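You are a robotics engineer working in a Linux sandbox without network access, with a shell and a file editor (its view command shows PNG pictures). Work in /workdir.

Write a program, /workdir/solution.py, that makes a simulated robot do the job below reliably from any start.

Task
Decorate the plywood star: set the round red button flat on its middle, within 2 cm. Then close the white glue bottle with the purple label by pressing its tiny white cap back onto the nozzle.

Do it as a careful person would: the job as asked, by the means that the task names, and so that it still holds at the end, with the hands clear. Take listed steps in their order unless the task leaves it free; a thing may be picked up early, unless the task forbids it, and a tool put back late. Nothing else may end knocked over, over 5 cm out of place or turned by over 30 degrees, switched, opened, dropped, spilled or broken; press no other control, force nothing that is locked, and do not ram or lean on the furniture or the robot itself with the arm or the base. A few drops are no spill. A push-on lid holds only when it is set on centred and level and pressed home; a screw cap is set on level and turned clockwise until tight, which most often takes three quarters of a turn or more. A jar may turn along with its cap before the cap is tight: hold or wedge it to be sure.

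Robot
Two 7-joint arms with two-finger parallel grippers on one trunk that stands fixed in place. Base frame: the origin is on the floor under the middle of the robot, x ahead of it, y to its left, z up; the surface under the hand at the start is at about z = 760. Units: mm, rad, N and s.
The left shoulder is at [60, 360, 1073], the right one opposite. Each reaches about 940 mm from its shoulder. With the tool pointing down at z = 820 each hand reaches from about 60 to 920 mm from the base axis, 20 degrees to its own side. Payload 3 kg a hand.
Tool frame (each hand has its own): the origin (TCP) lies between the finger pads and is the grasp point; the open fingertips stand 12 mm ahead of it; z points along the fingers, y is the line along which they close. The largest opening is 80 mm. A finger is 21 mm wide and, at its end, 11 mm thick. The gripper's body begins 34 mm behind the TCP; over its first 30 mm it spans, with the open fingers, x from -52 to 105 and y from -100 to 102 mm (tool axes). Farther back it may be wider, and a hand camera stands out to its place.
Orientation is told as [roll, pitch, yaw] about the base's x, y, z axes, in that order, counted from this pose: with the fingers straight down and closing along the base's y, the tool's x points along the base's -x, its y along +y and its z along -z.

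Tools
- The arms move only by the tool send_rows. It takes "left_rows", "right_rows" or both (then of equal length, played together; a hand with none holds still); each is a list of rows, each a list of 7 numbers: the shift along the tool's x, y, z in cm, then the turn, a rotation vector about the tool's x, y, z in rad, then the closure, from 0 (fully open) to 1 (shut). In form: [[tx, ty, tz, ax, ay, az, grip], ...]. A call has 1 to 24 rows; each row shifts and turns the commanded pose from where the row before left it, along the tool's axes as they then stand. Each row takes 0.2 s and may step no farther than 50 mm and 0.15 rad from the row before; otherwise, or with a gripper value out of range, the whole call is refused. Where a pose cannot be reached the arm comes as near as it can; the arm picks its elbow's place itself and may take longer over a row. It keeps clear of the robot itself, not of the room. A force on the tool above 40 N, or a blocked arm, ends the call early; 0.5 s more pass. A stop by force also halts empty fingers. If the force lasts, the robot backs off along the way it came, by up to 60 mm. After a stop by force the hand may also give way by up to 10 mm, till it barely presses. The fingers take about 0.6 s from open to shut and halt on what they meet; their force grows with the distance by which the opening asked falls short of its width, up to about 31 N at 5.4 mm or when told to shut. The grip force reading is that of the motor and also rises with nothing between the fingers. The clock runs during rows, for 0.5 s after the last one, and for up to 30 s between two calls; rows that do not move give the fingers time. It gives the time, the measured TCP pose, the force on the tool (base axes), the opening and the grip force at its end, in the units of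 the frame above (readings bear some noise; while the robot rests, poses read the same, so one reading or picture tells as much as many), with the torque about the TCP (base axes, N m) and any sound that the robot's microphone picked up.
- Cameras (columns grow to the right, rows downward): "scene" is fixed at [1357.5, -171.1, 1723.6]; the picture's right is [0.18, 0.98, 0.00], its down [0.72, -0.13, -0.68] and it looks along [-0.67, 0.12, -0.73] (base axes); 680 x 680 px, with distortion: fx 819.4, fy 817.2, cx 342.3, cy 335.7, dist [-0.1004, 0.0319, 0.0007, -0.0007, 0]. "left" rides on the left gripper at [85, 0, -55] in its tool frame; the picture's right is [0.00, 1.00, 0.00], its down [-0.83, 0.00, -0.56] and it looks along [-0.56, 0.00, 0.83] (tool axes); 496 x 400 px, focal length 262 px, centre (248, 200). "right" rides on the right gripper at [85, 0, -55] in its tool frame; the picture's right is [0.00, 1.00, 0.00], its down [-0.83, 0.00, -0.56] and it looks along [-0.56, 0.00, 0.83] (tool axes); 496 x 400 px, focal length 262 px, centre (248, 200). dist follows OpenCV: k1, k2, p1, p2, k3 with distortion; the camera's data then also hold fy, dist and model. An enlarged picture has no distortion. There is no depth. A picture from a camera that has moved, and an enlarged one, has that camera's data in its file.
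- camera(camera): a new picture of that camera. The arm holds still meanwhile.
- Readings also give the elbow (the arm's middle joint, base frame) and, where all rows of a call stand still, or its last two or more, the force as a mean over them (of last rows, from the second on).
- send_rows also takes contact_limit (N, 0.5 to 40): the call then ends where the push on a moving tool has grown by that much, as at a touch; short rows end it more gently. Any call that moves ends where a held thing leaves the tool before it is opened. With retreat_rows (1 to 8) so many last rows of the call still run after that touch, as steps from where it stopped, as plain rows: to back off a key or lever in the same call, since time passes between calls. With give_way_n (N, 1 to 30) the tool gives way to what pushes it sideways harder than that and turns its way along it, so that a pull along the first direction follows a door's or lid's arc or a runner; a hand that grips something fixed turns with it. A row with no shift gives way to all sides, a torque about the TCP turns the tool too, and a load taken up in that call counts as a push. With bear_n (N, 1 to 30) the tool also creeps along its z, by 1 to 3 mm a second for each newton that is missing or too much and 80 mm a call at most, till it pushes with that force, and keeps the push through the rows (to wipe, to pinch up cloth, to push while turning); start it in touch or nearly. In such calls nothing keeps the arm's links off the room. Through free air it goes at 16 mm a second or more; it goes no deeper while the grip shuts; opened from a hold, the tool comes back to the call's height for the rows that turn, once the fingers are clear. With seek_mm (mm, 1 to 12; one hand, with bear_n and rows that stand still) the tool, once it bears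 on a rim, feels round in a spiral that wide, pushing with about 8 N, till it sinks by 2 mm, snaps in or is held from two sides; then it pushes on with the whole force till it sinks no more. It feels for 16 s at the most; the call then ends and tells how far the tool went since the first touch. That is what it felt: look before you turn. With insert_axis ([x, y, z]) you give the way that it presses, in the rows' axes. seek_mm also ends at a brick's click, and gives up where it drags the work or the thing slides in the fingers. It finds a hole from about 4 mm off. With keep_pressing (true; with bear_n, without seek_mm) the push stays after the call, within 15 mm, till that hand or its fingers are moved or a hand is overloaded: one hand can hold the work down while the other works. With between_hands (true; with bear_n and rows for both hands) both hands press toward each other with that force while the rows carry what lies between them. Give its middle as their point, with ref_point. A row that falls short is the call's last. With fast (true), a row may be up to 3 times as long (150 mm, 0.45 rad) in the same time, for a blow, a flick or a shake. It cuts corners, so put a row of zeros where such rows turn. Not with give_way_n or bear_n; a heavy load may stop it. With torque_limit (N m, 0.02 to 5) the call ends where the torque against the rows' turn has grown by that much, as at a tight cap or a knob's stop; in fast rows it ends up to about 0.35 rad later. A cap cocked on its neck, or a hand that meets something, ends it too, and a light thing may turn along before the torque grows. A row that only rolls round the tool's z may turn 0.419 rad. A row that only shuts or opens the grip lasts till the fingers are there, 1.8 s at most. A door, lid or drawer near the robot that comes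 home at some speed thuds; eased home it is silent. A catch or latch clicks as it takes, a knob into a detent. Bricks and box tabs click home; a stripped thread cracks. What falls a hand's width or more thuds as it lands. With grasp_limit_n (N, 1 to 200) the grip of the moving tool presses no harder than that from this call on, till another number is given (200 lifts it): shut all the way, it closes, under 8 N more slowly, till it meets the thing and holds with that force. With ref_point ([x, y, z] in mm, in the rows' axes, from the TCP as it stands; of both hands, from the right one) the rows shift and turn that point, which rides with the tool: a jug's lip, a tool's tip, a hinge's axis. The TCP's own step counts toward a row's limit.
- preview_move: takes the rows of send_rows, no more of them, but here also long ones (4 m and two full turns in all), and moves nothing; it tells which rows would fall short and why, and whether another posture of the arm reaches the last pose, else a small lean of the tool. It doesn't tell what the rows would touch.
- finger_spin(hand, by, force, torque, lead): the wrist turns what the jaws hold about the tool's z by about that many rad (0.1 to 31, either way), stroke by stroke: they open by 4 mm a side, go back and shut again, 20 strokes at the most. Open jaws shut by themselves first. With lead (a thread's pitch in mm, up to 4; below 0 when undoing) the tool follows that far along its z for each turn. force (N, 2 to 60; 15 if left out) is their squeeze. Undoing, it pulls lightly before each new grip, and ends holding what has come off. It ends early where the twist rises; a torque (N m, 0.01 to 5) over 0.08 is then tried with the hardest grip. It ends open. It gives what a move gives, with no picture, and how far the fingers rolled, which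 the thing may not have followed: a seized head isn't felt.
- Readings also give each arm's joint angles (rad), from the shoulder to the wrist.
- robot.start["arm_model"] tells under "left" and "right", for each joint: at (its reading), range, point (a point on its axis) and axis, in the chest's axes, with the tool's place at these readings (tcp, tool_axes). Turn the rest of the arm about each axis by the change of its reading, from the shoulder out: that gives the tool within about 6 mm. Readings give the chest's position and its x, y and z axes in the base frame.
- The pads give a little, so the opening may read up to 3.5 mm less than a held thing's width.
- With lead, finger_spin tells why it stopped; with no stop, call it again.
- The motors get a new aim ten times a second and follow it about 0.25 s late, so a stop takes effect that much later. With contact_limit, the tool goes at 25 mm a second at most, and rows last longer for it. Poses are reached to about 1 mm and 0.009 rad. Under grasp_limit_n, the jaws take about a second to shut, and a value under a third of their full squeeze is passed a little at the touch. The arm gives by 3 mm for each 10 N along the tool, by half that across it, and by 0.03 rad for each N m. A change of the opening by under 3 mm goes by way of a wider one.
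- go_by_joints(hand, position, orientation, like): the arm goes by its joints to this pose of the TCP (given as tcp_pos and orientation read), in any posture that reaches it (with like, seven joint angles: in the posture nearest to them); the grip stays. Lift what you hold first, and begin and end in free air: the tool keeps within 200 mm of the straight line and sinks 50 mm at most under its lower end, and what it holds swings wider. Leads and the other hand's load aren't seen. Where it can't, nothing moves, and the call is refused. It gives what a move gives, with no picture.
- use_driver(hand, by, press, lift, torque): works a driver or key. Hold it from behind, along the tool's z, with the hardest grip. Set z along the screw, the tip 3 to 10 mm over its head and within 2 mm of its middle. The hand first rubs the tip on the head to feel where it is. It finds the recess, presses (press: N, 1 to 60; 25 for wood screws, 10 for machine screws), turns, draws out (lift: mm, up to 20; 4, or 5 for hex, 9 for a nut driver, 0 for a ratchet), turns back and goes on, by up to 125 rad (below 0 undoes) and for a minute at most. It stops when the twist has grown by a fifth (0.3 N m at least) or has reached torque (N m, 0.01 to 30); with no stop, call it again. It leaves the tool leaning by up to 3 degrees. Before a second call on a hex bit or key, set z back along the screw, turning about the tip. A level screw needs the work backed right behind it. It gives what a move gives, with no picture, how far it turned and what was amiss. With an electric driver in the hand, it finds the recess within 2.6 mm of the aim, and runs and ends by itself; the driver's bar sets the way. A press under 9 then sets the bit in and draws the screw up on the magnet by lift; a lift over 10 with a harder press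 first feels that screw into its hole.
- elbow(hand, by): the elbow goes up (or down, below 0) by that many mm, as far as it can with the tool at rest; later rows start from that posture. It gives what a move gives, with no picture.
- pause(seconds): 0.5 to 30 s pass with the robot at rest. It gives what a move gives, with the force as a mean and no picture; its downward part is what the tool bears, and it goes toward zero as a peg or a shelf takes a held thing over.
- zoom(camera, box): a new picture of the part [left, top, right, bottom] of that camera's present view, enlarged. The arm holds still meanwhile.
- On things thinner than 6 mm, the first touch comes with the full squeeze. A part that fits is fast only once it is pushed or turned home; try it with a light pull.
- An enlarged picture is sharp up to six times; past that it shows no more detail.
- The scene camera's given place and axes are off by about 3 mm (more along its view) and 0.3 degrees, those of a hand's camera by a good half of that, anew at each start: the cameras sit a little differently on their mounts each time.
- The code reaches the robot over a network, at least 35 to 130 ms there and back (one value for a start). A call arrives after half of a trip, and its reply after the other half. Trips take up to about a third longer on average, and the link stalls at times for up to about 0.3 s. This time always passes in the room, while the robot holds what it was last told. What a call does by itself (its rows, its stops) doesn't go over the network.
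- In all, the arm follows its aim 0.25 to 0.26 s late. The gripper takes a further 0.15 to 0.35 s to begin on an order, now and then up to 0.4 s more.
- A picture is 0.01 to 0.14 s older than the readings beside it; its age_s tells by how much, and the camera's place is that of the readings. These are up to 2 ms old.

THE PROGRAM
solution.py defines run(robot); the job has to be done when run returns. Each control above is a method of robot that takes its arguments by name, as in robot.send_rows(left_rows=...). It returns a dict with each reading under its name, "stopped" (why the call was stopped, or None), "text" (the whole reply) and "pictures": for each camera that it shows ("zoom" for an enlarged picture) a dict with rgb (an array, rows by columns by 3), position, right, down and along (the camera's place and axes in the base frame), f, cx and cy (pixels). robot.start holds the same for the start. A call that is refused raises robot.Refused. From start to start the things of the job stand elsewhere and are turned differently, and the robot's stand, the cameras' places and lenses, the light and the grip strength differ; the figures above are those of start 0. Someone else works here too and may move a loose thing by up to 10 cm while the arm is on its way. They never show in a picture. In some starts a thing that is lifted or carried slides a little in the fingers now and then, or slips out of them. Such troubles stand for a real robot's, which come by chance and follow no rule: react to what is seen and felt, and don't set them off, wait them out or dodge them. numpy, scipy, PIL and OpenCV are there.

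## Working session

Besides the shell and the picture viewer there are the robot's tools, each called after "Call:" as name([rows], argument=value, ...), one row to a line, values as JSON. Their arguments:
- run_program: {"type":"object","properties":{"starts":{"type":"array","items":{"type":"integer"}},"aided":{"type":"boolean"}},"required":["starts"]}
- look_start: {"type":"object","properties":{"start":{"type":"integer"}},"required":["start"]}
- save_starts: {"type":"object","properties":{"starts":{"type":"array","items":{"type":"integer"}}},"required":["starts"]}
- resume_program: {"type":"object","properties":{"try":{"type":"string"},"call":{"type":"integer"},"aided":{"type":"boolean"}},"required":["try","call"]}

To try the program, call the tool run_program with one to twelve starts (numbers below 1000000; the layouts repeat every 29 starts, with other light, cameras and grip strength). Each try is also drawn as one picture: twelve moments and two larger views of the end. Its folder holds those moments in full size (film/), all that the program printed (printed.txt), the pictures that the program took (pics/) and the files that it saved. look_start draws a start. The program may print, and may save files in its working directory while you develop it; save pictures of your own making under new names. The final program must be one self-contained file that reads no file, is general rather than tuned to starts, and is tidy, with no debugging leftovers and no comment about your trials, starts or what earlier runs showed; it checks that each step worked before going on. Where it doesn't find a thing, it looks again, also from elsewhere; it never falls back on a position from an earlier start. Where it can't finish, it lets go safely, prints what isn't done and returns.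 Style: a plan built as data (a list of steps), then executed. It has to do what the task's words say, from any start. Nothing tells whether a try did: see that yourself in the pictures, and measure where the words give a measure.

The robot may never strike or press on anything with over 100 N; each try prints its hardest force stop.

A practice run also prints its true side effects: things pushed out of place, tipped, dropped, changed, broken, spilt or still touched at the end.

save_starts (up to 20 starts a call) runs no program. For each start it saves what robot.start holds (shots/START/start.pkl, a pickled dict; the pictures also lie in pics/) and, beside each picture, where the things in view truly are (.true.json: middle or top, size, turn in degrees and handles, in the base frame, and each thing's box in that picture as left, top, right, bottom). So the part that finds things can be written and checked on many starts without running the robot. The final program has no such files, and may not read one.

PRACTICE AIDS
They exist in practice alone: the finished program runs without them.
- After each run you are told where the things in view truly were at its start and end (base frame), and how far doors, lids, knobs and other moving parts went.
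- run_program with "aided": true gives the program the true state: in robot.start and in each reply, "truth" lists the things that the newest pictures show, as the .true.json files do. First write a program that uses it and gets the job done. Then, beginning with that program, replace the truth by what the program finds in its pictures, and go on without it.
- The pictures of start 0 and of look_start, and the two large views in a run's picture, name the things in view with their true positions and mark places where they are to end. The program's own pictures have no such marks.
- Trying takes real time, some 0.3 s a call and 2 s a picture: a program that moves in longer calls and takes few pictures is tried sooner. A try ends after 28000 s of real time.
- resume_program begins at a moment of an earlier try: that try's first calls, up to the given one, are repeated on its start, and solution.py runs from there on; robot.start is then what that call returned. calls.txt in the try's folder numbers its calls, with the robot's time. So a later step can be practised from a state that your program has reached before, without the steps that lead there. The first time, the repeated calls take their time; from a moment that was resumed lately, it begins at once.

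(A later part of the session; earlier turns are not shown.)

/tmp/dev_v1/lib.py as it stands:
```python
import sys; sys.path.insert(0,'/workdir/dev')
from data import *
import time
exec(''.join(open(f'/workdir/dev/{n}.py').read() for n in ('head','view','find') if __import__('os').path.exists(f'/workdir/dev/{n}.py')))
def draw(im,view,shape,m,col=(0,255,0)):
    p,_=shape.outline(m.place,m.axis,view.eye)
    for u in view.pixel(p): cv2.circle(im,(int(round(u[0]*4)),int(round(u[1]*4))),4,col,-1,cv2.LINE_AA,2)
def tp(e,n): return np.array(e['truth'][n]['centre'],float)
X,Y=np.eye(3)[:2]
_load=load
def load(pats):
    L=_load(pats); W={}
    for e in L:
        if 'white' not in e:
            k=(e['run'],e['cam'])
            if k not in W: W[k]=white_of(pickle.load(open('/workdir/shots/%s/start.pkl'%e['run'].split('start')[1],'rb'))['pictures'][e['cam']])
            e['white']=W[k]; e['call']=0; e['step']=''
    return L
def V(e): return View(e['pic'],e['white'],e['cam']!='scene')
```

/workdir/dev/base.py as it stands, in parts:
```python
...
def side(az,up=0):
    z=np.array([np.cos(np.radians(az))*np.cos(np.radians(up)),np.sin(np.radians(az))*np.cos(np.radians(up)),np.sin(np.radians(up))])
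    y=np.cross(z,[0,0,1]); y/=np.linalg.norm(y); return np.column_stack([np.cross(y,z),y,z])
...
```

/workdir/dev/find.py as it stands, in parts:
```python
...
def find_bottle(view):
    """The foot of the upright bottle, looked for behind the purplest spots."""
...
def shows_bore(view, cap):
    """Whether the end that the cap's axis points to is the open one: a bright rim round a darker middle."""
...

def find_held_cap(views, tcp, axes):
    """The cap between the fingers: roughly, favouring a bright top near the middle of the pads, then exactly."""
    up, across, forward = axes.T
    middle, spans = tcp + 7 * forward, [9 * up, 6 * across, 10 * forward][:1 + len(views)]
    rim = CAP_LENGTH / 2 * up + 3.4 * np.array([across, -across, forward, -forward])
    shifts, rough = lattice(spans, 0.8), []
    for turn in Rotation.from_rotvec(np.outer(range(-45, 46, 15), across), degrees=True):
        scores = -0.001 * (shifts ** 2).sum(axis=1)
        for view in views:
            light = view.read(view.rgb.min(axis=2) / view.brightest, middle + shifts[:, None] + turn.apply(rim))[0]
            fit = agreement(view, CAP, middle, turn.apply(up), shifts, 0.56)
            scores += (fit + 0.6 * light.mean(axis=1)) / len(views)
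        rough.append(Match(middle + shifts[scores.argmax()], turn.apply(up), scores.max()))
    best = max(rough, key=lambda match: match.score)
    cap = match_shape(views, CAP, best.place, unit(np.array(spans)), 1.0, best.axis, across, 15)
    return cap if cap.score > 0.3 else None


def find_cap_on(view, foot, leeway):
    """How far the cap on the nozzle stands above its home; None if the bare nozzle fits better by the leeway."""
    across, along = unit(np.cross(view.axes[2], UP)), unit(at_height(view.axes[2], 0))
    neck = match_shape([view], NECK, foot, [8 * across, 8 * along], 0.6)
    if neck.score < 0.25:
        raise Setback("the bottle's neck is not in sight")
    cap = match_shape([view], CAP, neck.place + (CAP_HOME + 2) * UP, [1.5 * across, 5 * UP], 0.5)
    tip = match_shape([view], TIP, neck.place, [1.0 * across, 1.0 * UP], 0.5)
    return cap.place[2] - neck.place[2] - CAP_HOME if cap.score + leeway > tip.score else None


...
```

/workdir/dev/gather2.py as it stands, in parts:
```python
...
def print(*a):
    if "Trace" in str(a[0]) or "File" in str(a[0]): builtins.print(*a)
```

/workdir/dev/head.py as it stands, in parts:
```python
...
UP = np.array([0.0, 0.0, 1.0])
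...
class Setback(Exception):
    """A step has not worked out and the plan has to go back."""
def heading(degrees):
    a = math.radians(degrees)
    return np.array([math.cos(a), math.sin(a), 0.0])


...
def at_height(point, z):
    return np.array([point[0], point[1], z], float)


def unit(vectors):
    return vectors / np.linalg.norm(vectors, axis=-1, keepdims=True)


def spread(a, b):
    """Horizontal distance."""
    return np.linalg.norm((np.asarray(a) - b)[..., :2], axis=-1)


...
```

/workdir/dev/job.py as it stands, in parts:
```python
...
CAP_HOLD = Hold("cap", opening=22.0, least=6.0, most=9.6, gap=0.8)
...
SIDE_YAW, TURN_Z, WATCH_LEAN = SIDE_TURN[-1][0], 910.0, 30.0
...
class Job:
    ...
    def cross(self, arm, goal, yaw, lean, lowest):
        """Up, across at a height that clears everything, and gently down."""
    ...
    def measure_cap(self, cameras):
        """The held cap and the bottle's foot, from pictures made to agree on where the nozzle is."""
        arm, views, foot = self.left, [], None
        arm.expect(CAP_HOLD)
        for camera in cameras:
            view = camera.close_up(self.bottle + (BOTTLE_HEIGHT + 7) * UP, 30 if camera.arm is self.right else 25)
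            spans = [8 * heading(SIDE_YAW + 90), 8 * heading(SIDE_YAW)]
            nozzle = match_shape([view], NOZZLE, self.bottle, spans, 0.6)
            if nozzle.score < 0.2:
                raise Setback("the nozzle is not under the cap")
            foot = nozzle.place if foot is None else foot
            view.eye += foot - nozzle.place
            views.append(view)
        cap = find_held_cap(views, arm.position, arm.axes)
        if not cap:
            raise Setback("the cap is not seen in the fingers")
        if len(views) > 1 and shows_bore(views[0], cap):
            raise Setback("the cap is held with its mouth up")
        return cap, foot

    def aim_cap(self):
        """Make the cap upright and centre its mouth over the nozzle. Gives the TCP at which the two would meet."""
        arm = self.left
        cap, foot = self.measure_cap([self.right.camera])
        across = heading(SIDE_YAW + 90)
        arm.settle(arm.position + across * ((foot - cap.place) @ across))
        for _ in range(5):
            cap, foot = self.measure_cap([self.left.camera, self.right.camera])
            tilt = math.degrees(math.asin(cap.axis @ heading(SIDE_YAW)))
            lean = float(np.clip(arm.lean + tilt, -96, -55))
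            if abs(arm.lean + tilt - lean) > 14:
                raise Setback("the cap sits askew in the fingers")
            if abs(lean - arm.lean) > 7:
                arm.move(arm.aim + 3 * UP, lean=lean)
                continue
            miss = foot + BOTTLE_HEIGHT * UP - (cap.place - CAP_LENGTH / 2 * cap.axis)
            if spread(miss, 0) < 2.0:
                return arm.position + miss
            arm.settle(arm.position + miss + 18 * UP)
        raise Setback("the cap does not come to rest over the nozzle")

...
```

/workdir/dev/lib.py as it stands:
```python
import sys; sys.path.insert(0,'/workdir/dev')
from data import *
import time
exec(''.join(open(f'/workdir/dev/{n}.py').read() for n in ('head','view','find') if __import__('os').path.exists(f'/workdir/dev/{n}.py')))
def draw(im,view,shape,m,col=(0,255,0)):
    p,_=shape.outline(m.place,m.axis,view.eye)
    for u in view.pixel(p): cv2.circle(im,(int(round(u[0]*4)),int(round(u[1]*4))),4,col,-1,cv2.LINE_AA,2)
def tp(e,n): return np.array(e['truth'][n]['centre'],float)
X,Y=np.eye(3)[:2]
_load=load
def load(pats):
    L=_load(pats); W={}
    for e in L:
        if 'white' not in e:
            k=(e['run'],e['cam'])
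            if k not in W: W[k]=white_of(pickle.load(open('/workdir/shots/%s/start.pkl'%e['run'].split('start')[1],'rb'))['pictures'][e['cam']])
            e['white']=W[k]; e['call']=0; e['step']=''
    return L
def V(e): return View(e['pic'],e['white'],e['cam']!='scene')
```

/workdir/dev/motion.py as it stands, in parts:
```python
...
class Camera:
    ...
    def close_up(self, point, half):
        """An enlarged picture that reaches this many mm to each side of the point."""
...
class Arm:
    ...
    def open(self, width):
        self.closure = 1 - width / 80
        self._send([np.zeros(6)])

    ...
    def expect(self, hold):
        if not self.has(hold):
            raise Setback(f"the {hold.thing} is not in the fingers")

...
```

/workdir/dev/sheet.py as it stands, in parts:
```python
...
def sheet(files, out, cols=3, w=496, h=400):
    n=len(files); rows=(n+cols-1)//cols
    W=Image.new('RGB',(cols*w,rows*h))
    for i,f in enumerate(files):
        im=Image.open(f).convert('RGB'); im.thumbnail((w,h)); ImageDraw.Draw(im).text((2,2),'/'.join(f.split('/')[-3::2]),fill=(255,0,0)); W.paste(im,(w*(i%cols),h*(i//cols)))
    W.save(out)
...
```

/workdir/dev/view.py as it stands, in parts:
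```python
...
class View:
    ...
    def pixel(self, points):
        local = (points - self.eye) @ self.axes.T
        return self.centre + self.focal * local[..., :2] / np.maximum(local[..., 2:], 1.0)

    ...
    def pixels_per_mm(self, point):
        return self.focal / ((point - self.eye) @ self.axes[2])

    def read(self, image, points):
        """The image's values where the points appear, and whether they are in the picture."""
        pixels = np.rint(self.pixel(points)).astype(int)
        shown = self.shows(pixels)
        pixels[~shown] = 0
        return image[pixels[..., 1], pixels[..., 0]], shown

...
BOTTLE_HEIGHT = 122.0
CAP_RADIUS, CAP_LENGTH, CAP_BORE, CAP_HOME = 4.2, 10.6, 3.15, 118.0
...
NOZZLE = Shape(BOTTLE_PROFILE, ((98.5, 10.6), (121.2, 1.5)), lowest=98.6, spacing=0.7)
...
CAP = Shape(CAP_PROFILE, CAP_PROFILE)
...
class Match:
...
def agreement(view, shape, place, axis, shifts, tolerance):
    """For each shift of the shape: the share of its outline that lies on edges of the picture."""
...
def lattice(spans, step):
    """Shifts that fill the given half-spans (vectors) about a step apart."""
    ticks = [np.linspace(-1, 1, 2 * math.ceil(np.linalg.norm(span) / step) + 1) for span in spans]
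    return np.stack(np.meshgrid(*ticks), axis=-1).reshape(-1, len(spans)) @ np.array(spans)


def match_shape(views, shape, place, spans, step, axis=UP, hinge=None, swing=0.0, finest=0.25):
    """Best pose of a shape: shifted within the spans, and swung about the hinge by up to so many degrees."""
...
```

View /tmp/s.png

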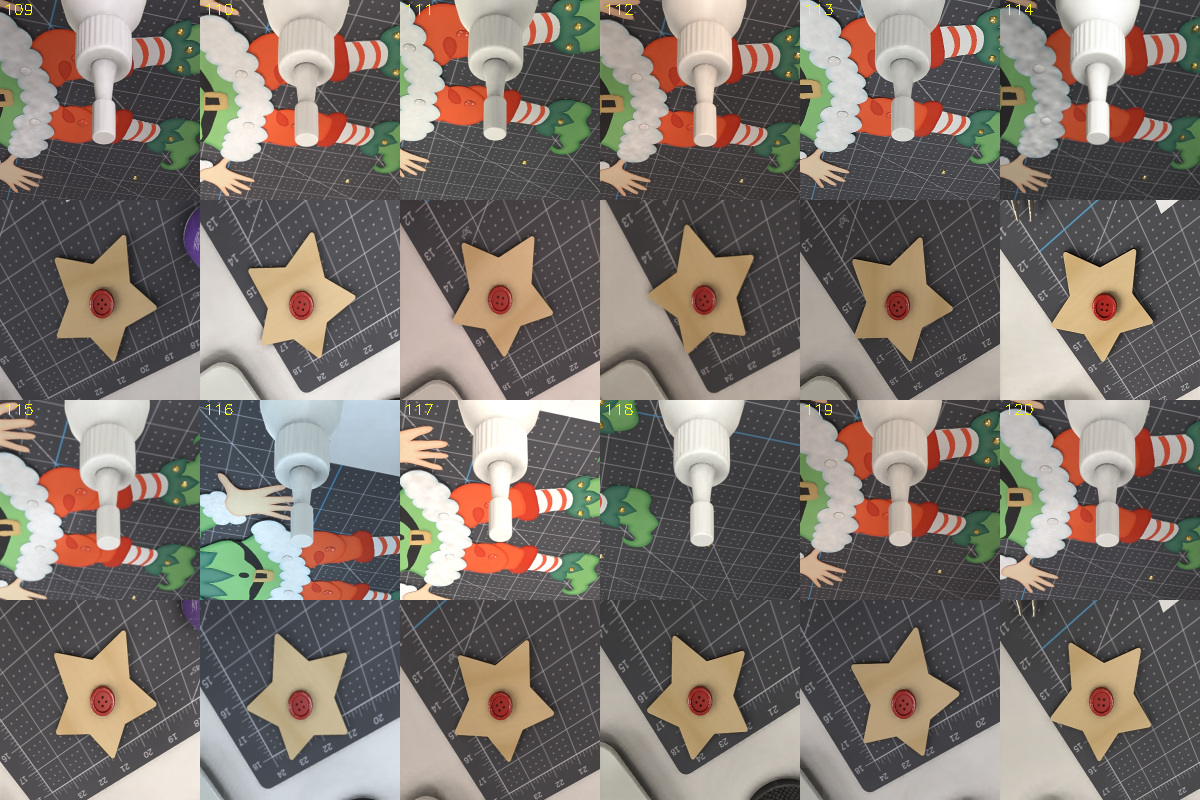

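```bash
cd /workdir && cat dev/evalmeasure.py; cat dev/data.py dev/sheet.py | head -30
```

```text
exec(open('/workdir/dev/lib.py').read())
SIDE_YAW=105.
def pairs(pats):
    out=[]
    for p in pats:
        for d in sorted(glob.glob(f'/workdir/runs/{p}/log.pkl')):
            L=load((d.split('/')[-2],)); k=0
            while k<len(L):
                e=L[k]
                if e['tag']=='measure_cap' and 'pose' in e:
                    g=[e]
                    if e['cam']=='left' and k+1<len(L) and L[k+1]['tag']=='measure_cap' and L[k+1]['cam']=='right' and L[k+1]['call']==e['call']+1: g.append(L[k+1]); k+=1
                    for x in g: x['truth']={n:x['truth'][n] for n in ('glue cap','glue bottle') if n in x['truth']}
                    if len(g[-1]['truth'])==2: out.append(g)
                k+=1
    return out
if sys.argv[1:2]==['gather']:
    P=pairs(sys.argv[2:]); pickle.dump(P,open('/tmp/pairs.pkl','wb')); print(len(P),sum(len(g)==2 for g in P))
def prep(g):
    true_foot=at_height(tp(g[-1],'glue bottle'),762); views=[]; foot=None; sc=[]
    for e in g:
        v=V(e); n=match_shape([v],NOZZLE,true_foot,[8*heading(195),8*heading(105)],0.6); sc.append(round(float(n.score),2))
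        foot=n.place if foot is None else foot; v.eye+=foot-n.place; views.append(v)
    return views,foot,true_foot,sc
import pickle, glob, numpy as np, cv2
def load(pats=("010_*","011_*")):
    out=[]
    for p in pats:
        for d in sorted(glob.glob(f'/workdir/runs/{p}/log.pkl')):
            for e in pickle.load(open(d,'rb')): e['run']=d.split('/')[-2]; out.append(e)
    return out
def sheet(ims,cols,w,out='/tmp/s.png',labels=None):
    h=max(int(i.shape[0]*w/i.shape[1]) for i in ims); rows=(len(ims)+cols-1)//cols
    W=np.zeros((rows*h,cols*w,3),np.uint8)
    for k,i in enumerate(ims):
        if i.ndim==2: i=np.dstack([i]*3)
        i=cv2.resize(np.ascontiguousarray(i),(w,int(i.shape[0]*w/i.shape[1])),interpolation=cv2.INTER_AREA)
        if labels: cv2.putText(i,str(labels[k]),(2,12),0,0.42,(0,255,255),1)
        W[k//cols*h:k//cols*h+i.shape[0],k%cols*w:k%cols*w+w]=i
    cv2.imwrite(out,W[...,::-1])
import sys, glob, os
from PIL import Image, ImageDraw
def sheet(files, out, cols=3, w=496, h=400):
    n=len(files); rows=(n+cols-1)//cols
    W=Image.new('RGB',(cols*w,rows*h))
    for i,f in enumerate(files):
        im=Image.open(f).convert('RGB'); im.thumbnail((w,h)); ImageDraw.Draw(im).text((2,2),'/'.join(f.split('/')[-3::2]),fill=(255,0,0)); W.paste(im,(w*(i%cols),h*(i//cols)))
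    W.save(out)
if __name__=='__main__':
    sheet(sys.argv[2:], '/tmp/s.png', int(sys.argv[1]))
```

```bash
cd /workdir && cat > /tmp/m111.py <<'E'
exec(open('/workdir/dev/lib.py').read())
L=load(('034_start111',)); M=[e for e in L if e['tag']=='measure_cap']
pairs=[(M[k],M[k+1]) for k in range(len(M)-1) if M[k]['cam']=='left']
ims=[];lab=[]
for g in (pairs[0],pairs[1],pairs[-1]):
    tcp,axes,w=g[0]['pose']['left']
    guess=np.array([631.,99,762]) if g is not pairs[-1] else np.array([613.,148,762])
    views=[];foot=None
    for e in g:
        v=V(e); n=match_shape([v],NOZZLE,guess,[12*heading(195),12*heading(105)],0.6)
        print(e['cam'],n.place.round(1),round(n.score,2))
        foot=n.place if foot is None else foot; v.eye+=foot-n.place; views.append(v); n.place=foot
    cap=find_held_cap(views,tcp,axes); print((axes.T@(cap.place-tcp)).round(1),cap.score,tcp)
    for e,v in zip(g,views):
        im=np.ascontiguousarray(e['pic']['rgb']).copy(); draw(im,v,CAP,cap); draw(im,v,NOZZLE,n,(255,0,0)); ims.append(im); lab.append(e['cam'])
sheet(ims[0::2]+ims[1::2],3,400)
E
python3 /tmp/m111.py
```

```text
left [633.3  91.9 762. ] 0.53
right [629.4  95.2 762. ] 0.55
[-5.5  0.8 16.5] 0.5432237704881684 [630.2 104.  907.9]
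left [633.1  91.7 762. ] 0.55
right [629.4  94.9 762. ] 0.53
[5.6 1.3 6. ] 0.5215934801194906 [630.2 107.1 911.7]
left [613.2 140.7 762. ] 0.45
right [609.5 144.3 762. ] 0.6
[-5.3  1.3 14.6] 0.5898409218836036 [610.7 154.1 905.7]
```

View /tmp/s.png

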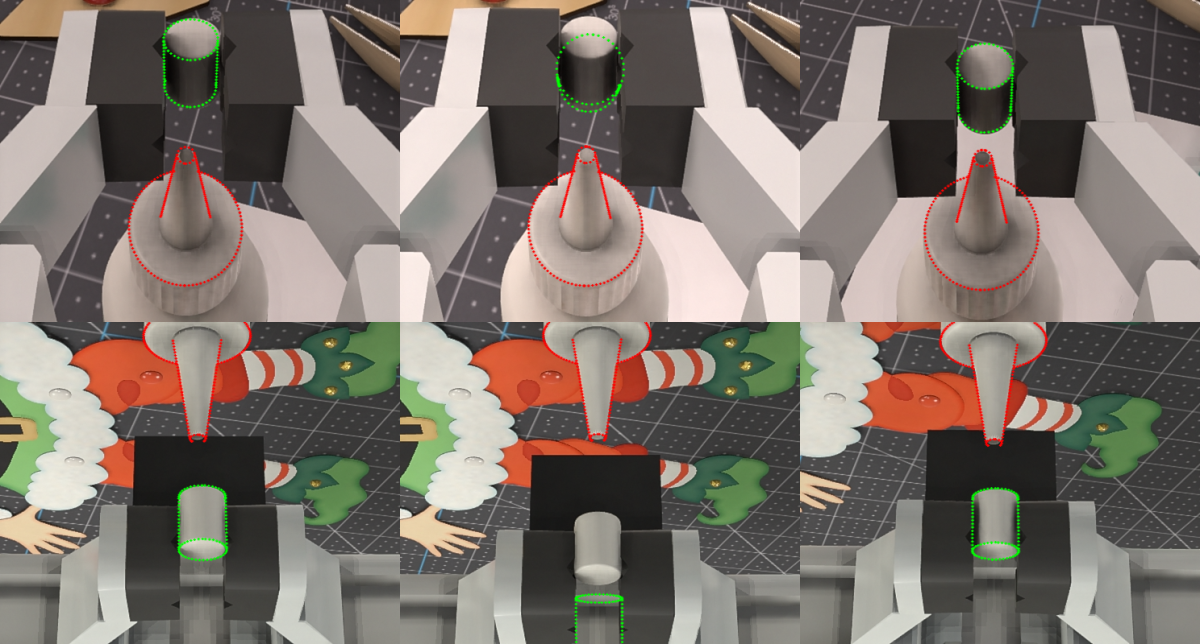

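```bash
cd /workdir && cp dev/find.py /tmp/find_old.py && python3 - <<'E'
p='/workdir/dev/find.py'; s=open(p).read()
a=s.index("def find_held_cap"); b=s.index("def find_cap_on")
new='''def spot_held_cap(views, axes, middle, spans):
    """The rough pose of the cap between the fingers, favouring a bright top and the middle of the spans."""
    up, across, forward = axes.T
    rim = CAP_LENGTH / 2 * up + 3.4 * np.array([across, -across, forward, -forward])
    shifts, found = lattice(spans, 0.8), []
    for turn in Rotation.from_rotvec(np.outer(range(-45, 46, 15), across), degrees=True):
        scores = -0.0006 * (shifts ** 2).sum(axis=1)
        for view in views:
            light = view.read(view.rgb.min(axis=2) / view.brightest, middle + shifts[:, None] + turn.apply(rim))[0]
            fit = agreement(view, CAP, middle, turn.apply(up), shifts, 0.56)
            scores += (fit + 0.6 * light.mean(axis=1)) / len(views)
        found.append(Match(middle + shifts[scores.argmax()], turn.apply(up), scores.max()))
    return max(found, key=lambda match: match.score)


def find_held_cap(views, tcp, axes):
    """The cap is placed in the view that faces the fingers; a second view tells how far off it is."""
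    up, across, forward = axes.T
    spans = [13 * up, 8 * across]
    cap = spot_held_cap(views[:1], axes, tcp + 7 * forward, spans)
    if len(views) > 1:
        sight = unit(cap.place - views[0].eye)
        spans = [15 * sight, 1.6 * across, 1.6 * np.cross(sight, across)]
        cap = spot_held_cap(views, axes, cap.place, spans)
    cap = match_shape(views, CAP, cap.place, unit(np.array(spans)), 1.0, cap.axis, across, 15)
    return cap if cap.score > 0.3 else None


'''
open(p,'w').write(s[:a]+new+s[b:])
E
cat > dev/evalheld.py <<'E'
exec(open('/workdir/dev/lib.py').read())
new=find_held_cap
s=open('/tmp/find_old.py').read(); exec(s[s.index("def find_held_cap"):s.index("def find_cap_on")]); old=find_held_cap
if sys.argv[1]=='gather':
    P=[]
    for d in sorted(sum((glob.glob(f'/workdir/runs/{p}/log.pkl') for p in sys.argv[2:]),[])):
        M=[e for e in load((d.split('/')[-2],)) if e['tag']=='measure_cap']
        for k in range(len(M)-1):
            if M[k+1]['call']==M[k]['call']+1 and M[k]['cam']!=M[k+1]['cam']:
                g={e['cam']:e for e in M[k:k+2]}; P.append((g['right'],g['left']))
    pickle.dump(P,open('/tmp/pairs.pkl','wb')); print(len(P)); sys.exit()
P=pickle.load(open('/tmp/pairs.pkl','rb')); rng=np.random.default_rng(0)
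def solve(f,views,guess,tcp,axes):
    foot=None
    for v in views:
        n=match_shape([v],NOZZLE,guess,[16*heading(195),16*heading(105)],0.6)
        foot=n.place if foot is None else foot; v.eye+=foot-n.place
    cap=f(views,tcp,axes)
    return cap,foot
ims=[];bad={'old':0,'new':0};N=0
for g in P:
    tcp,axes,w=g[0]['pose']['left']; guess=at_height(tcp+7*axes[:,2],762)
    vr,vl=V(g[0]),V(g[1]); eyes=[vr.eye.copy(),vl.eye.copy()]
    cap,foot=solve(new,[vr,vl],guess,tcp,axes); ref=cap.place-foot
    row=[]
    for e,v in zip(g,(vr,vl)):
        im=np.ascontiguousarray(e['pic']['rgb']).copy(); draw(im,v,CAP,cap); c=v.pixel(cap.place).astype(int); r=int(12*v.pixels_per_mm(cap.place))
        im=cv2.copyMakeBorder(im,r,r,r,r,0); row.append(cv2.resize(im[c[1]:c[1]+2*r,c[0]:c[0]+2*r],(100,100),interpolation=cv2.INTER_AREA))
    ims.append(np.hstack(row)); errs={'old':[],'new':[]}
    for t in range(5):
        d=rng.normal(0,1.8,(2,3))*(t>0)
        for name,f,order in (('old',old,(vl,vr)),('new',new,(vr,vl))):
            vr.eye,vl.eye=eyes[0]+d[0],eyes[1]+d[1]
            c,ft=solve(f,list(order),guess,tcp,axes); err=99 if not c else spread(c.place-ft,ref); errs[name].append(round(float(err),1)); bad[name]+=err>1.5
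        N+=1
    if max(errs['old']+errs['new'])>1.2: print(g[0]['run'],errs)
print(bad,N); sheet(ims,6,200,labels=[g[0]['run'][-3:] for g in P])
E
python3 dev/evalheld.py gather '028_*' '034_*' && time python3 dev/evalheld.py run
```

```text
35
Still running in the background as job /tmp/bash_jobs.1000/5fe4d4d8a35d (pid 2398).
```

View /tmp/s.png

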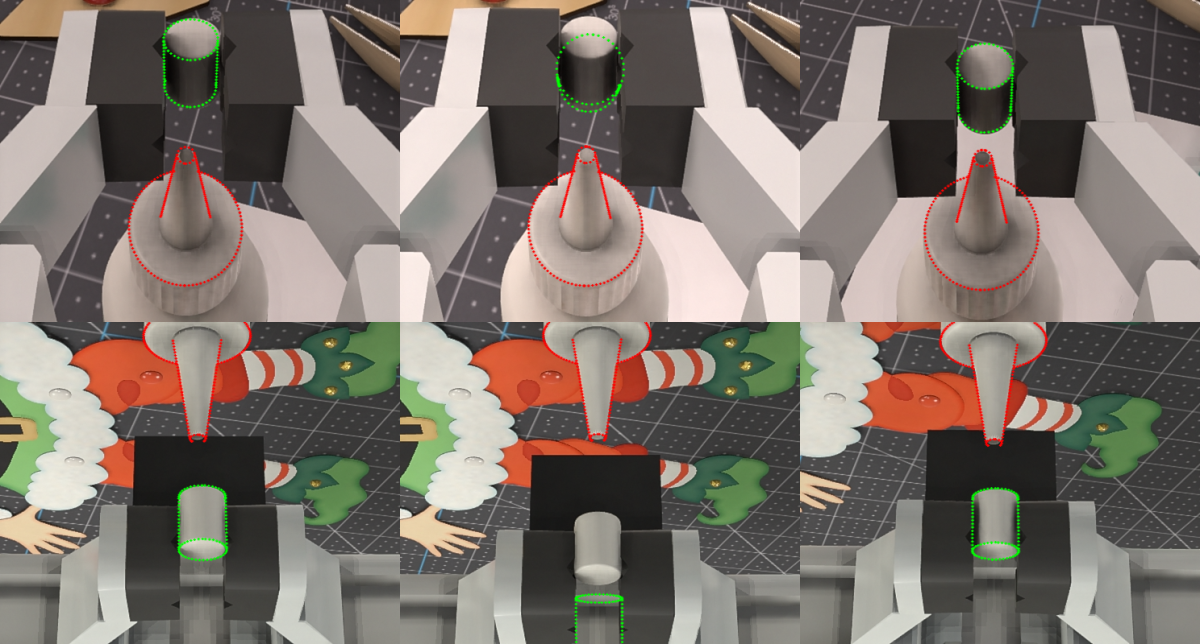

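```bash
cat /tmp/bash_jobs.1000/5fe4d4d8a35d/stdout /tmp/bash_jobs.1000/5fe4d4d8a35d/stderr
```

```text
35
028_start101 {'old': [0.1, 0.1, 0.3, 0.1, 0.1], 'new': [0.0, 0.1, 5.7, 0.0, 7.5]}
028_start101 {'old': [0.2, 0.2, 0.3, 0.1, 0.2], 'new': [0.0, 0.2, 0.3, 5.4, 0.2]}
028_start103 {'old': [0.2, 4.2, 0.3, 0.1, 0.5], 'new': [0.0, 0.5, 0.2, 0.2, 0.4]}
028_start103 {'old': [0.2, 0.3, 1.7, 0.7, 0.2], 'new': [0.0, 0.5, 1.6, 0.5, 0.3]}
028_start105 {'old': [0.1, 0.7, 0.1, 0.7, 0.3], 'new': [0.0, 1.6, 0.4, 0.6, 0.4]}
028_start106 {'old': [0.2, 0.4, 0.8, 0.3, 0.2], 'new': [0.0, 0.2, 11.2, 0.4, 0.3]}
034_start109 {'old': [0.2, 0.2, 1.8, 0.8, 0.1], 'new': [0.0, 0.3, 1.4, 0.8, 0.3]}
034_start110 {'old': [0.2, 0.6, 0.4, 1.5, 0.5], 'new': [0.0, 0.6, 0.4, 1.4, 0.6]}
034_start111 {'old': [0.1, 0.0, 0.2, 11.5, 0.2], 'new': [0.0, 0.1, 0.2, 0.5, 0.1]}
034_start111 {'old': [10.7, 9.5, 9.0, 9.5, 10.5], 'new': [0.0, 9.6, 9.8, 9.5, 10.2]}
034_start111 {'old': [0.1, 0.1, 0.1, 5.0, 0.2], 'new': [0.0, 0.2, 0.1, 0.6, 0.3]}
034_start111 {'old': [5.5, 0.3, 5.9, 5.7, 5.7], 'new': [0.0, 5.0, 0.2, 9.3, 4.1]}
034_start111 {'old': [0.1, 0.6, 6.8, 0.2, 0.2], 'new': [0.0, 11.6, 0.2, 0.3, 0.3]}
034_start111 {'old': [5.2, 4.9, 5.1, 5.3, 1.6], 'new': [0.0, 5.0, 0.4, 9.6, 4.8]}
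034_start119 {'old': [0.1, 0.8, 1.6, 0.1, 0.0], 'new': [0.0, 0.8, 1.7, 0.0, 0.8]}
{'old': np.int64(21), 'new': np.int64(18)} 175

real	14m25.622s
user	19m4.569s
sys	0m54.490s
```

View /tmp/s.png

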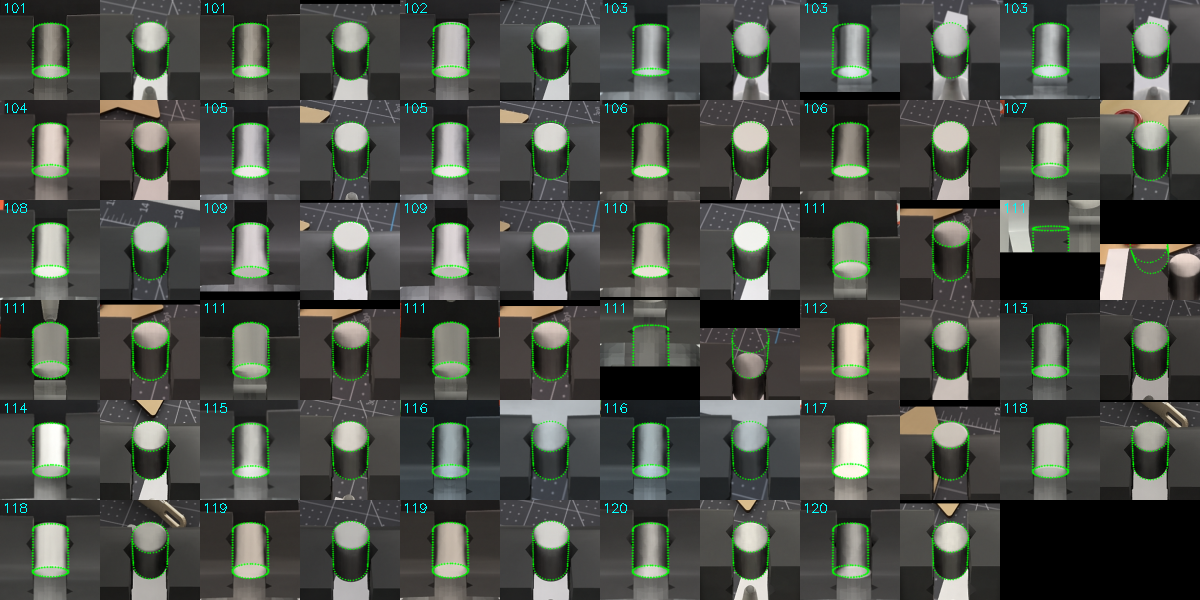

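```bash
cd /workdir && python3 - <<'E'
p='/workdir/dev/find.py'; s=open(p).read()
a=s.index("def spot_held_cap"); b=s.index("def find_held_cap")
new='''def spot_held_cap(views, axes, middle, spans):
    """The rough pose of the cap between the fingers: its outline, with a bright top and a dark pad on each side."""
    up, across, forward = axes.T
    rim = CAP_LENGTH / 2 * up + 3.4 * np.array([across, -across, forward, -forward])
    pads = np.outer([-9.0, -6.0, 6.0, 9.0], across) + 2 * up
    shifts, found = lattice(spans, 0.8), []
    for turn in Rotation.from_rotvec(np.outer(range(-45, 46, 15), across), degrees=True):
        scores = -0.0006 * (shifts ** 2).sum(axis=1)
        for view in views:
            top, sides = (view.read(view.rgb.min(axis=2) / view.brightest, middle + shifts[:, None] + points)[0]
                          for points in (turn.apply(rim), pads))
            fit = agreement(view, CAP, middle, turn.apply(up), shifts, 0.56)
            scores += (fit + 0.6 * top.mean(axis=1) - 1.2 * sides.max(axis=1)) / len(views)
        found.append(Match(middle + shifts[scores.argmax()], turn.apply(up), scores.max()))
    return max(found, key=lambda match: match.score)


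'''
open(p,'w').write(s[:a]+new+s[b:])
E
cat > dev/evalheld2.py <<'E'
import os; os.environ['OMP_NUM_THREADS']='1'; os.environ['OPENBLAS_NUM_THREADS']='1'
exec(open('/workdir/dev/lib.py').read()); cv2.setNumThreads(1)
from multiprocessing import Pool
P=pickle.load(open('/tmp/pairs.pkl','rb'))
def one(i):
    g=P[i]; rng=np.random.default_rng(i)
    tcp,axes,w=g[0]['pose']['left']; guess=at_height(tcp+7*axes[:,2],762)
    vs=[V(e) for e in g]; eyes=[v.eye.copy() for v in vs]
    noz=[match_shape([v],NOZZLE,guess,[16*heading(195),16*heading(105)],0.8).place for v in vs]
    res=[]
    for t in range(7):
        d=rng.normal(0,1.8,(2,3))*(t>0); feet=[]
        for v,e,n,dd in zip(vs,eyes,noz,d):
            ray=n+108*UP-e; feet.append(n+dd-ray*dd[2]/ray[2]); v.eye=e+dd
        vs[1].eye=vs[1].eye+feet[0]-feet[1]
        cap=find_held_cap(vs,tcp,axes)
        res.append(np.array([v.pixel(cap.place)/v.pixels_per_mm(noz[0]+140*UP) for v in vs]) if cap else np.full((2,2),99.))
        if t==0:
            row=[]
            for e,v in zip(g,vs):
                im=np.ascontiguousarray(e['pic']['rgb']).copy(); draw(im,v,CAP,cap); c=v.pixel(cap.place).astype(int).clip(0,399); r=int(12*v.pixels_per_mm(cap.place))
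                im=cv2.copyMakeBorder(im,r,r,r,r,0); row.append(cv2.resize(im[c[1]:c[1]+2*r,c[0]:c[0]+2*r],(100,100),interpolation=cv2.INTER_AREA))
    return np.hstack(row),[np.linalg.norm(r-res[0],axis=1).round(1).tolist() for r in res[1:]]
with Pool(2) as pool: R=pool.map(one,range(len(P)))
for g,(im,errs) in zip(P,R):
    if np.max(errs)>1.3: print(g[0]['run'],errs)
print(sum((np.max(e,axis=1)>1.5).sum() for _,e in R),'of',6*len(R)); sheet([r[0] for r in R],6,200,labels=[g[0]['run'][-3:] for g in P])
E
time python3 dev/evalheld2.py
```

```text
028_start101 [[0.6, 0.4], [0.6, 1.2], [0.7, 0.4], [0.4, 0.8], [0.2, 0.1], [0.1, 1.6]]
028_start102 [[0.6, 0.6], [0.5, 0.3], [0.6, 0.7], [0.5, 1.6], [0.5, 1.0], [0.6, 0.9]]
028_start103 [[0.3, 0.9], [0.0, 1.4], [0.2, 0.5], [0.1, 2.7], [0.2, 1.2], [1.1, 0.4]]
028_start103 [[0.3, 0.5], [0.4, 0.1], [0.3, 0.9], [1.6, 1.7], [0.4, 0.3], [0.4, 0.7]]
028_start104 [[0.5, 0.3], [0.6, 0.7], [0.8, 0.2], [0.7, 0.0], [0.4, 0.6], [0.5, 1.6]]
028_start105 [[0.7, 0.4], [0.4, 0.7], [0.1, 1.6], [0.4, 1.9], [0.2, 1.2], [0.5, 0.1]]
028_start105 [[0.4, 1.5], [0.6, 1.1], [0.2, 0.5], [0.1, 0.7], [0.8, 0.1], [0.1, 2.9]]
028_start106 [[0.3, 0.4], [1.2, 2.4], [0.9, 1.8], [0.4, 0.3], [0.1, 1.8], [0.4, 0.7]]
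028_start106 [[0.1, 0.3], [0.1, 1.8], [0.3, 0.2], [0.8, 0.9], [0.8, 0.2], [0.3, 0.3]]
028_start107 [[0.3, 0.4], [10.0, 0.2], [0.5, 0.8], [10.3, 1.0], [0.2, 1.0], [0.4, 0.5]]
028_start108 [[0.4, 0.6], [0.7, 0.1], [0.3, 0.6], [0.1, 1.4], [0.1, 1.2], [0.1, 0.7]]
034_start109 [[0.1, 0.9], [0.7, 0.2], [0.5, 3.5], [1.1, 0.1], [0.1, 0.4], [0.2, 1.7]]
034_start109 [[0.4, 0.4], [1.2, 1.2], [0.6, 1.5], [0.3, 0.1], [0.3, 0.5], [0.6, 0.3]]
034_start110 [[0.8, 0.1], [0.3, 1.5], [0.3, 0.7], [0.5, 1.4], [0.3, 1.3], [0.1, 0.4]]
034_start111 [[0.3, 1.9], [0.3, 0.9], [0.9, 0.5], [0.3, 0.6], [0.3, 0.4], [0.1, 1.4]]
034_start111 [[0.3, 0.1], [0.8, 1.3], [0.4, 0.6], [15.1, 7.2], [0.2, 1.7], [0.4, 1.9]]
034_start111 [[0.2, 2.1], [0.3, 0.4], [0.3, 0.2], [0.1, 0.4], [0.2, 0.1], [0.8, 1.1]]
034_start111 [[0.4, 0.3], [0.6, 0.4], [0.5, 0.9], [0.4, 1.2], [0.7, 0.7], [0.7, 20.0]]
034_start111 [[0.3, 0.8], [0.3, 1.2], [0.4, 1.1], [0.9, 10.0], [0.2, 1.0], [0.4, 0.4]]
034_start111 [[0.3, 0.2], [0.7, 1.3], [0.6, 1.0], [0.3, 0.8], [0.1, 9.2], [0.5, 0.3]]
034_start113 [[0.1, 0.4], [1.0, 0.1], [0.4, 0.2], [0.2, 2.7], [0.5, 1.7], [0.1, 1.0]]
034_start114 [[0.8, 0.5], [0.9, 1.0], [0.4, 19.2], [0.8, 0.3], [0.3, 0.9], [0.4, 0.7]]
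034_start115 [[0.6, 1.4], [0.1, 0.5], [0.3, 0.3], [0.6, 1.6], [0.8, 1.3], [1.1, 0.9]]
034_start116 [[0.5, 1.4], [0.3, 1.9], [0.5, 0.3], [0.3, 0.9], [0.2, 1.2], [0.6, 2.0]]
034_start116 [[0.6, 0.5], [0.2, 0.5], [0.5, 1.7], [0.7, 1.3], [0.8, 0.9], [0.6, 0.7]]
034_start118 [[0.3, 0.4], [0.8, 8.2], [0.3, 0.9], [0.7, 13.4], [0.7, 14.2], [0.3, 0.4]]
034_start118 [[0.8, 1.0], [0.1, 1.5], [0.1, 0.2], [0.5, 1.4], [0.4, 1.1], [0.8, 0.9]]
034_start119 [[0.3, 1.7], [0.3, 0.5], [0.2, 1.4], [0.6, 13.8], [0.4, 14.4], [0.2, 1.1]]
034_start119 [[0.4, 18.3], [0.2, 0.5], [0.9, 0.4], [0.4, 0.5], [0.3, 1.3], [0.2, 0.5]]
034_start120 [[0.4, 1.8], [1.1, 0.4], [0.4, 1.2], [0.2, 2.1], [0.2, 1.2], [0.6, 0.5]]
034_start120 [[0.0, 0.6], [0.2, 1.4], [0.7, 0.7], [0.2, 1.3], [0.6, 0.4], [0.3, 0.4]]
40 of 210
real	3m4.581s
user	5m21.775s
sys	0m1.489s
```

```bash
cd /workdir && python3 - <<'E'
p='/workdir/dev/find.py'; s=open(p).read()
a=s.index("def find_held_cap"); b=s.index("def find_cap_on")
new='''def find_held_cap(views, expected, axes):
    """The cap, near where each view expects it: placed in the first view, while a second tells how far off it is."""
    up, across, _ = axes.T
    spans = [13 * up, 8 * across]
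    cap = spot_held_cap(views[:1], axes, expected[0], spans)
    if len(views) > 1:
        sight, normal = unit(cap.place - views[0].eye), np.cross(expected[1] - views[1].eye, across)
        spans = [11 * sight, 2.4 * across, 1.6 * np.cross(sight, across)]
        middle = cap.place + sight * ((expected[1] - cap.place) @ normal) / (sight @ normal)
        cap = spot_held_cap(views, axes, middle, spans)
    cap = match_shape(views, CAP, cap.place, unit(np.array(spans)), 1.0, cap.axis, across, 15)
    return cap if cap.score > 0.3 else None


'''
open(p,'w').write(s[:a]+new+s[b:])
p='/workdir/dev/evalheld2.py'; s=open(p).read()
s=s.replace("cap=find_held_cap(vs,tcp,axes)","nom=tcp+7*axes[:,2]; cap=find_held_cap(vs,[nom,nom+feet[0]-feet[1]],axes)")
s=s.replace("v.pixel(cap.place)/v.pixels_per_mm(noz[0]+140*UP) for v in vs","v.pixel(cap.place)/k for v,k in zip(vs,ppm)").replace("    res=[]\n","    res=[]; ppm=[v.pixels_per_mm(tcp) for v in vs]\n")
s=s.replace("from multiprocessing","s=open('/workdir/dev/find.py').read(); exec(s[s.index('def spot_held_cap'):s.index('def find_cap_on')].replace('1.2 * sides',sys.argv[1]+' * sides').replace('0.0006',sys.argv[2]))\nfrom multiprocessing")
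s=s.replace("print(g[0]['run'],errs)","print(g[0]['run'],[e for e in errs if max(e)>1.3])")
open(p,'w').write(s)
E
python3 dev/evalheld2.py 0.0 0.001; python3 dev/evalheld2.py 1.2 0.001
```

```text
034_start111 [[17.5, 0.2], [19.8, 8.6]]
034_start111 [[0.5, 19.9], [15.0, 0.7], [0.1, 2.0], [15.2, 0.3]]
034_start111 [[14.8, 0.8], [15.7, 0.1], [14.8, 0.6], [10.0, 0.3]]
034_start111 [[20.3, 0.2], [20.2, 0.5], [20.3, 0.3]]
034_start111 [[0.2, 5.8], [18.8, 6.4], [8.7, 18.2], [0.6, 5.6], [9.0, 11.6], [0.1, 5.9]]
034_start115 [[10.4, 0.7]]
20 of 210
028_start107 [[10.6, 0.5]]
034_start111 [[0.2, 10.0], [16.0, 7.1], [16.1, 0.5]]
034_start118 [[0.1, 13.2]]
5 of 210
```

```bash
cd /workdir && python3 dev/evalheld2.py 1.6 0.0015
```

```text
028_start107 [[10.2, 0.2], [9.8, 4.5], [10.2, 0.4]]
034_start109 [[0.3, 2.6]]
034_start111 [[0.2, 5.1]]
034_start111 [[0.2, 10.0], [16.0, 7.1]]
034_start114 [[0.1, 12.4]]
034_start118 [[0.1, 13.1]]
9 of 210
```

View /tmp/s.png

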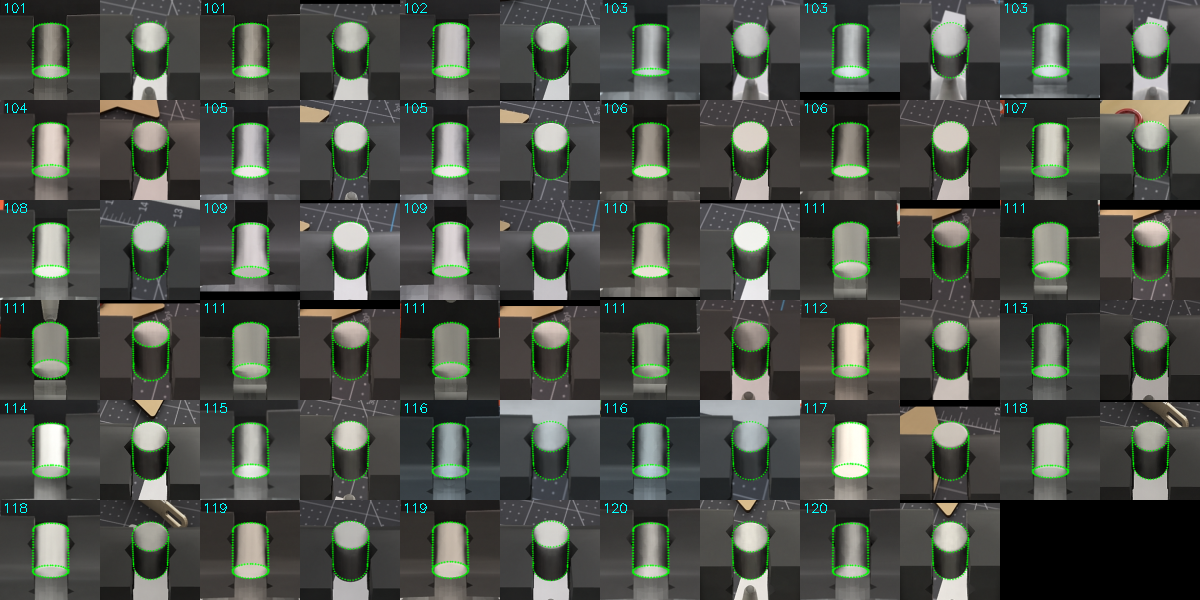

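```bash
cd /workdir && python3 - <<'E'
p='/workdir/dev/find.py'; s=open(p).read()
s=s.replace("scores = -0.0006 *","scores = -0.001 *"); open(p,'w').write(s)
p='/workdir/dev/job.py'; s=open(p).read()
old=s[s.index("        arm, views, foot = self.left, [], None"):s.index("    def aim_cap")]
new='''        arm, views, expected, foot = self.left, [], [], None
        arm.expect(CAP_HOLD)
        for camera in cameras:
            view = camera.close_up(self.bottle + (BOTTLE_HEIGHT + 7) * UP, 30 if camera.arm is self.right else 25)
            spans = [11 * heading(SIDE_YAW + 90), 11 * heading(SIDE_YAW)]
            nozzle = match_shape([view], NOZZLE, self.bottle, spans, 0.6)
            if nozzle.score < 0.2:
                raise Setback("the nozzle is not under the cap")
            foot = nozzle.place if foot is None else foot
            view.eye += foot - nozzle.place
            views.append(view)
            expected.append(arm.position + 7 * arm.axes[:, 2] + foot - nozzle.place)
        cap = find_held_cap(views, expected, arm.axes)
        if not cap:
            raise Setback("the cap is not seen in the fingers")
        if len(views) > 1 and shows_bore(views[1], cap):
            raise Setback("the cap is held with its mouth up")
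        return cap, foot

'''
s=s.replace(old,new).replace("self.measure_cap([self.left.camera, self.right.camera])","self.measure_cap([self.right.camera, self.left.camera])")
open(p,'w').write(s)
E
cat > /tmp/m111.py <<'E'
exec(open('/workdir/dev/lib.py').read())
P=[g for g in pickle.load(open('/tmp/pairs.pkl','rb')) if g[0]['run'].endswith('111')]
top,bot=[],[]
for g in P:
    tcp,axes,w=g[0]['pose']['left']; guess=at_height(tcp+7*axes[:,2],762); vs=[V(e) for e in g]
    n=[match_shape([v],NOZZLE,guess,[16*heading(195),16*heading(105)],0.8).place for v in vs]
    vs[1].eye+=n[0]-n[1]; nom=tcp+7*axes[:,2]; t=time.time()
    cap=find_held_cap(vs,[nom,nom+n[0]-n[1]],axes); print((axes.T@(cap.place-tcp)).round(1),round(cap.score,2),round(time.time()-t,1),shows_bore(vs[1],cap))
    for e,v,o in zip(g,vs,(top,bot)):
        im=np.ascontiguousarray(e['pic']['rgb']).copy(); draw(im,v,CAP,cap); o.append(im)
sheet(top+bot,6,200)
E
python3 /tmp/m111.py
cat > /tmp/b117.py <<'E'
exec(open('/workdir/dev/lib.py').read())
L=[e for e in load(('034_start117',)) if e['tag']=='watch_bottle']
for e in L:
    m=find_bottle(V(e)); print(e['call'],e['step'],m and (m.place.round(1),round(m.score,2)))
sheet([e['pic']['rgb'] for e in L],3,400,out='/tmp/t.png')
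a=cv2.imread('/tmp/s.png'); b=cv2.imread('/tmp/t.png'); cv2.imwrite('/tmp/s.png',np.vstack([a,b]))
E
python3 /tmp/b117.py
```

```text
[-5.4  3.8 12.6] 0.59 1.4 False
[-5.6  3.7 12.4] 0.58 1.3 False
[-5.2  4.  12.4] 0.64 1.2 False
[-5.6  3.9 12.6] 0.61 1.4 False
[-5.4  3.9 12.5] 0.66 1.0 False
[-5.2  3.9 10.3] 0.59 1.1 False
112 bring the cap over the nozzle (array([644.9,  82.9, 762. ]), np.float64(0.42))
136 make sure that the cap is home None
148 make sure that the cap is home (array([644.1,  82.8, 762. ]), np.float64(0.43))
```

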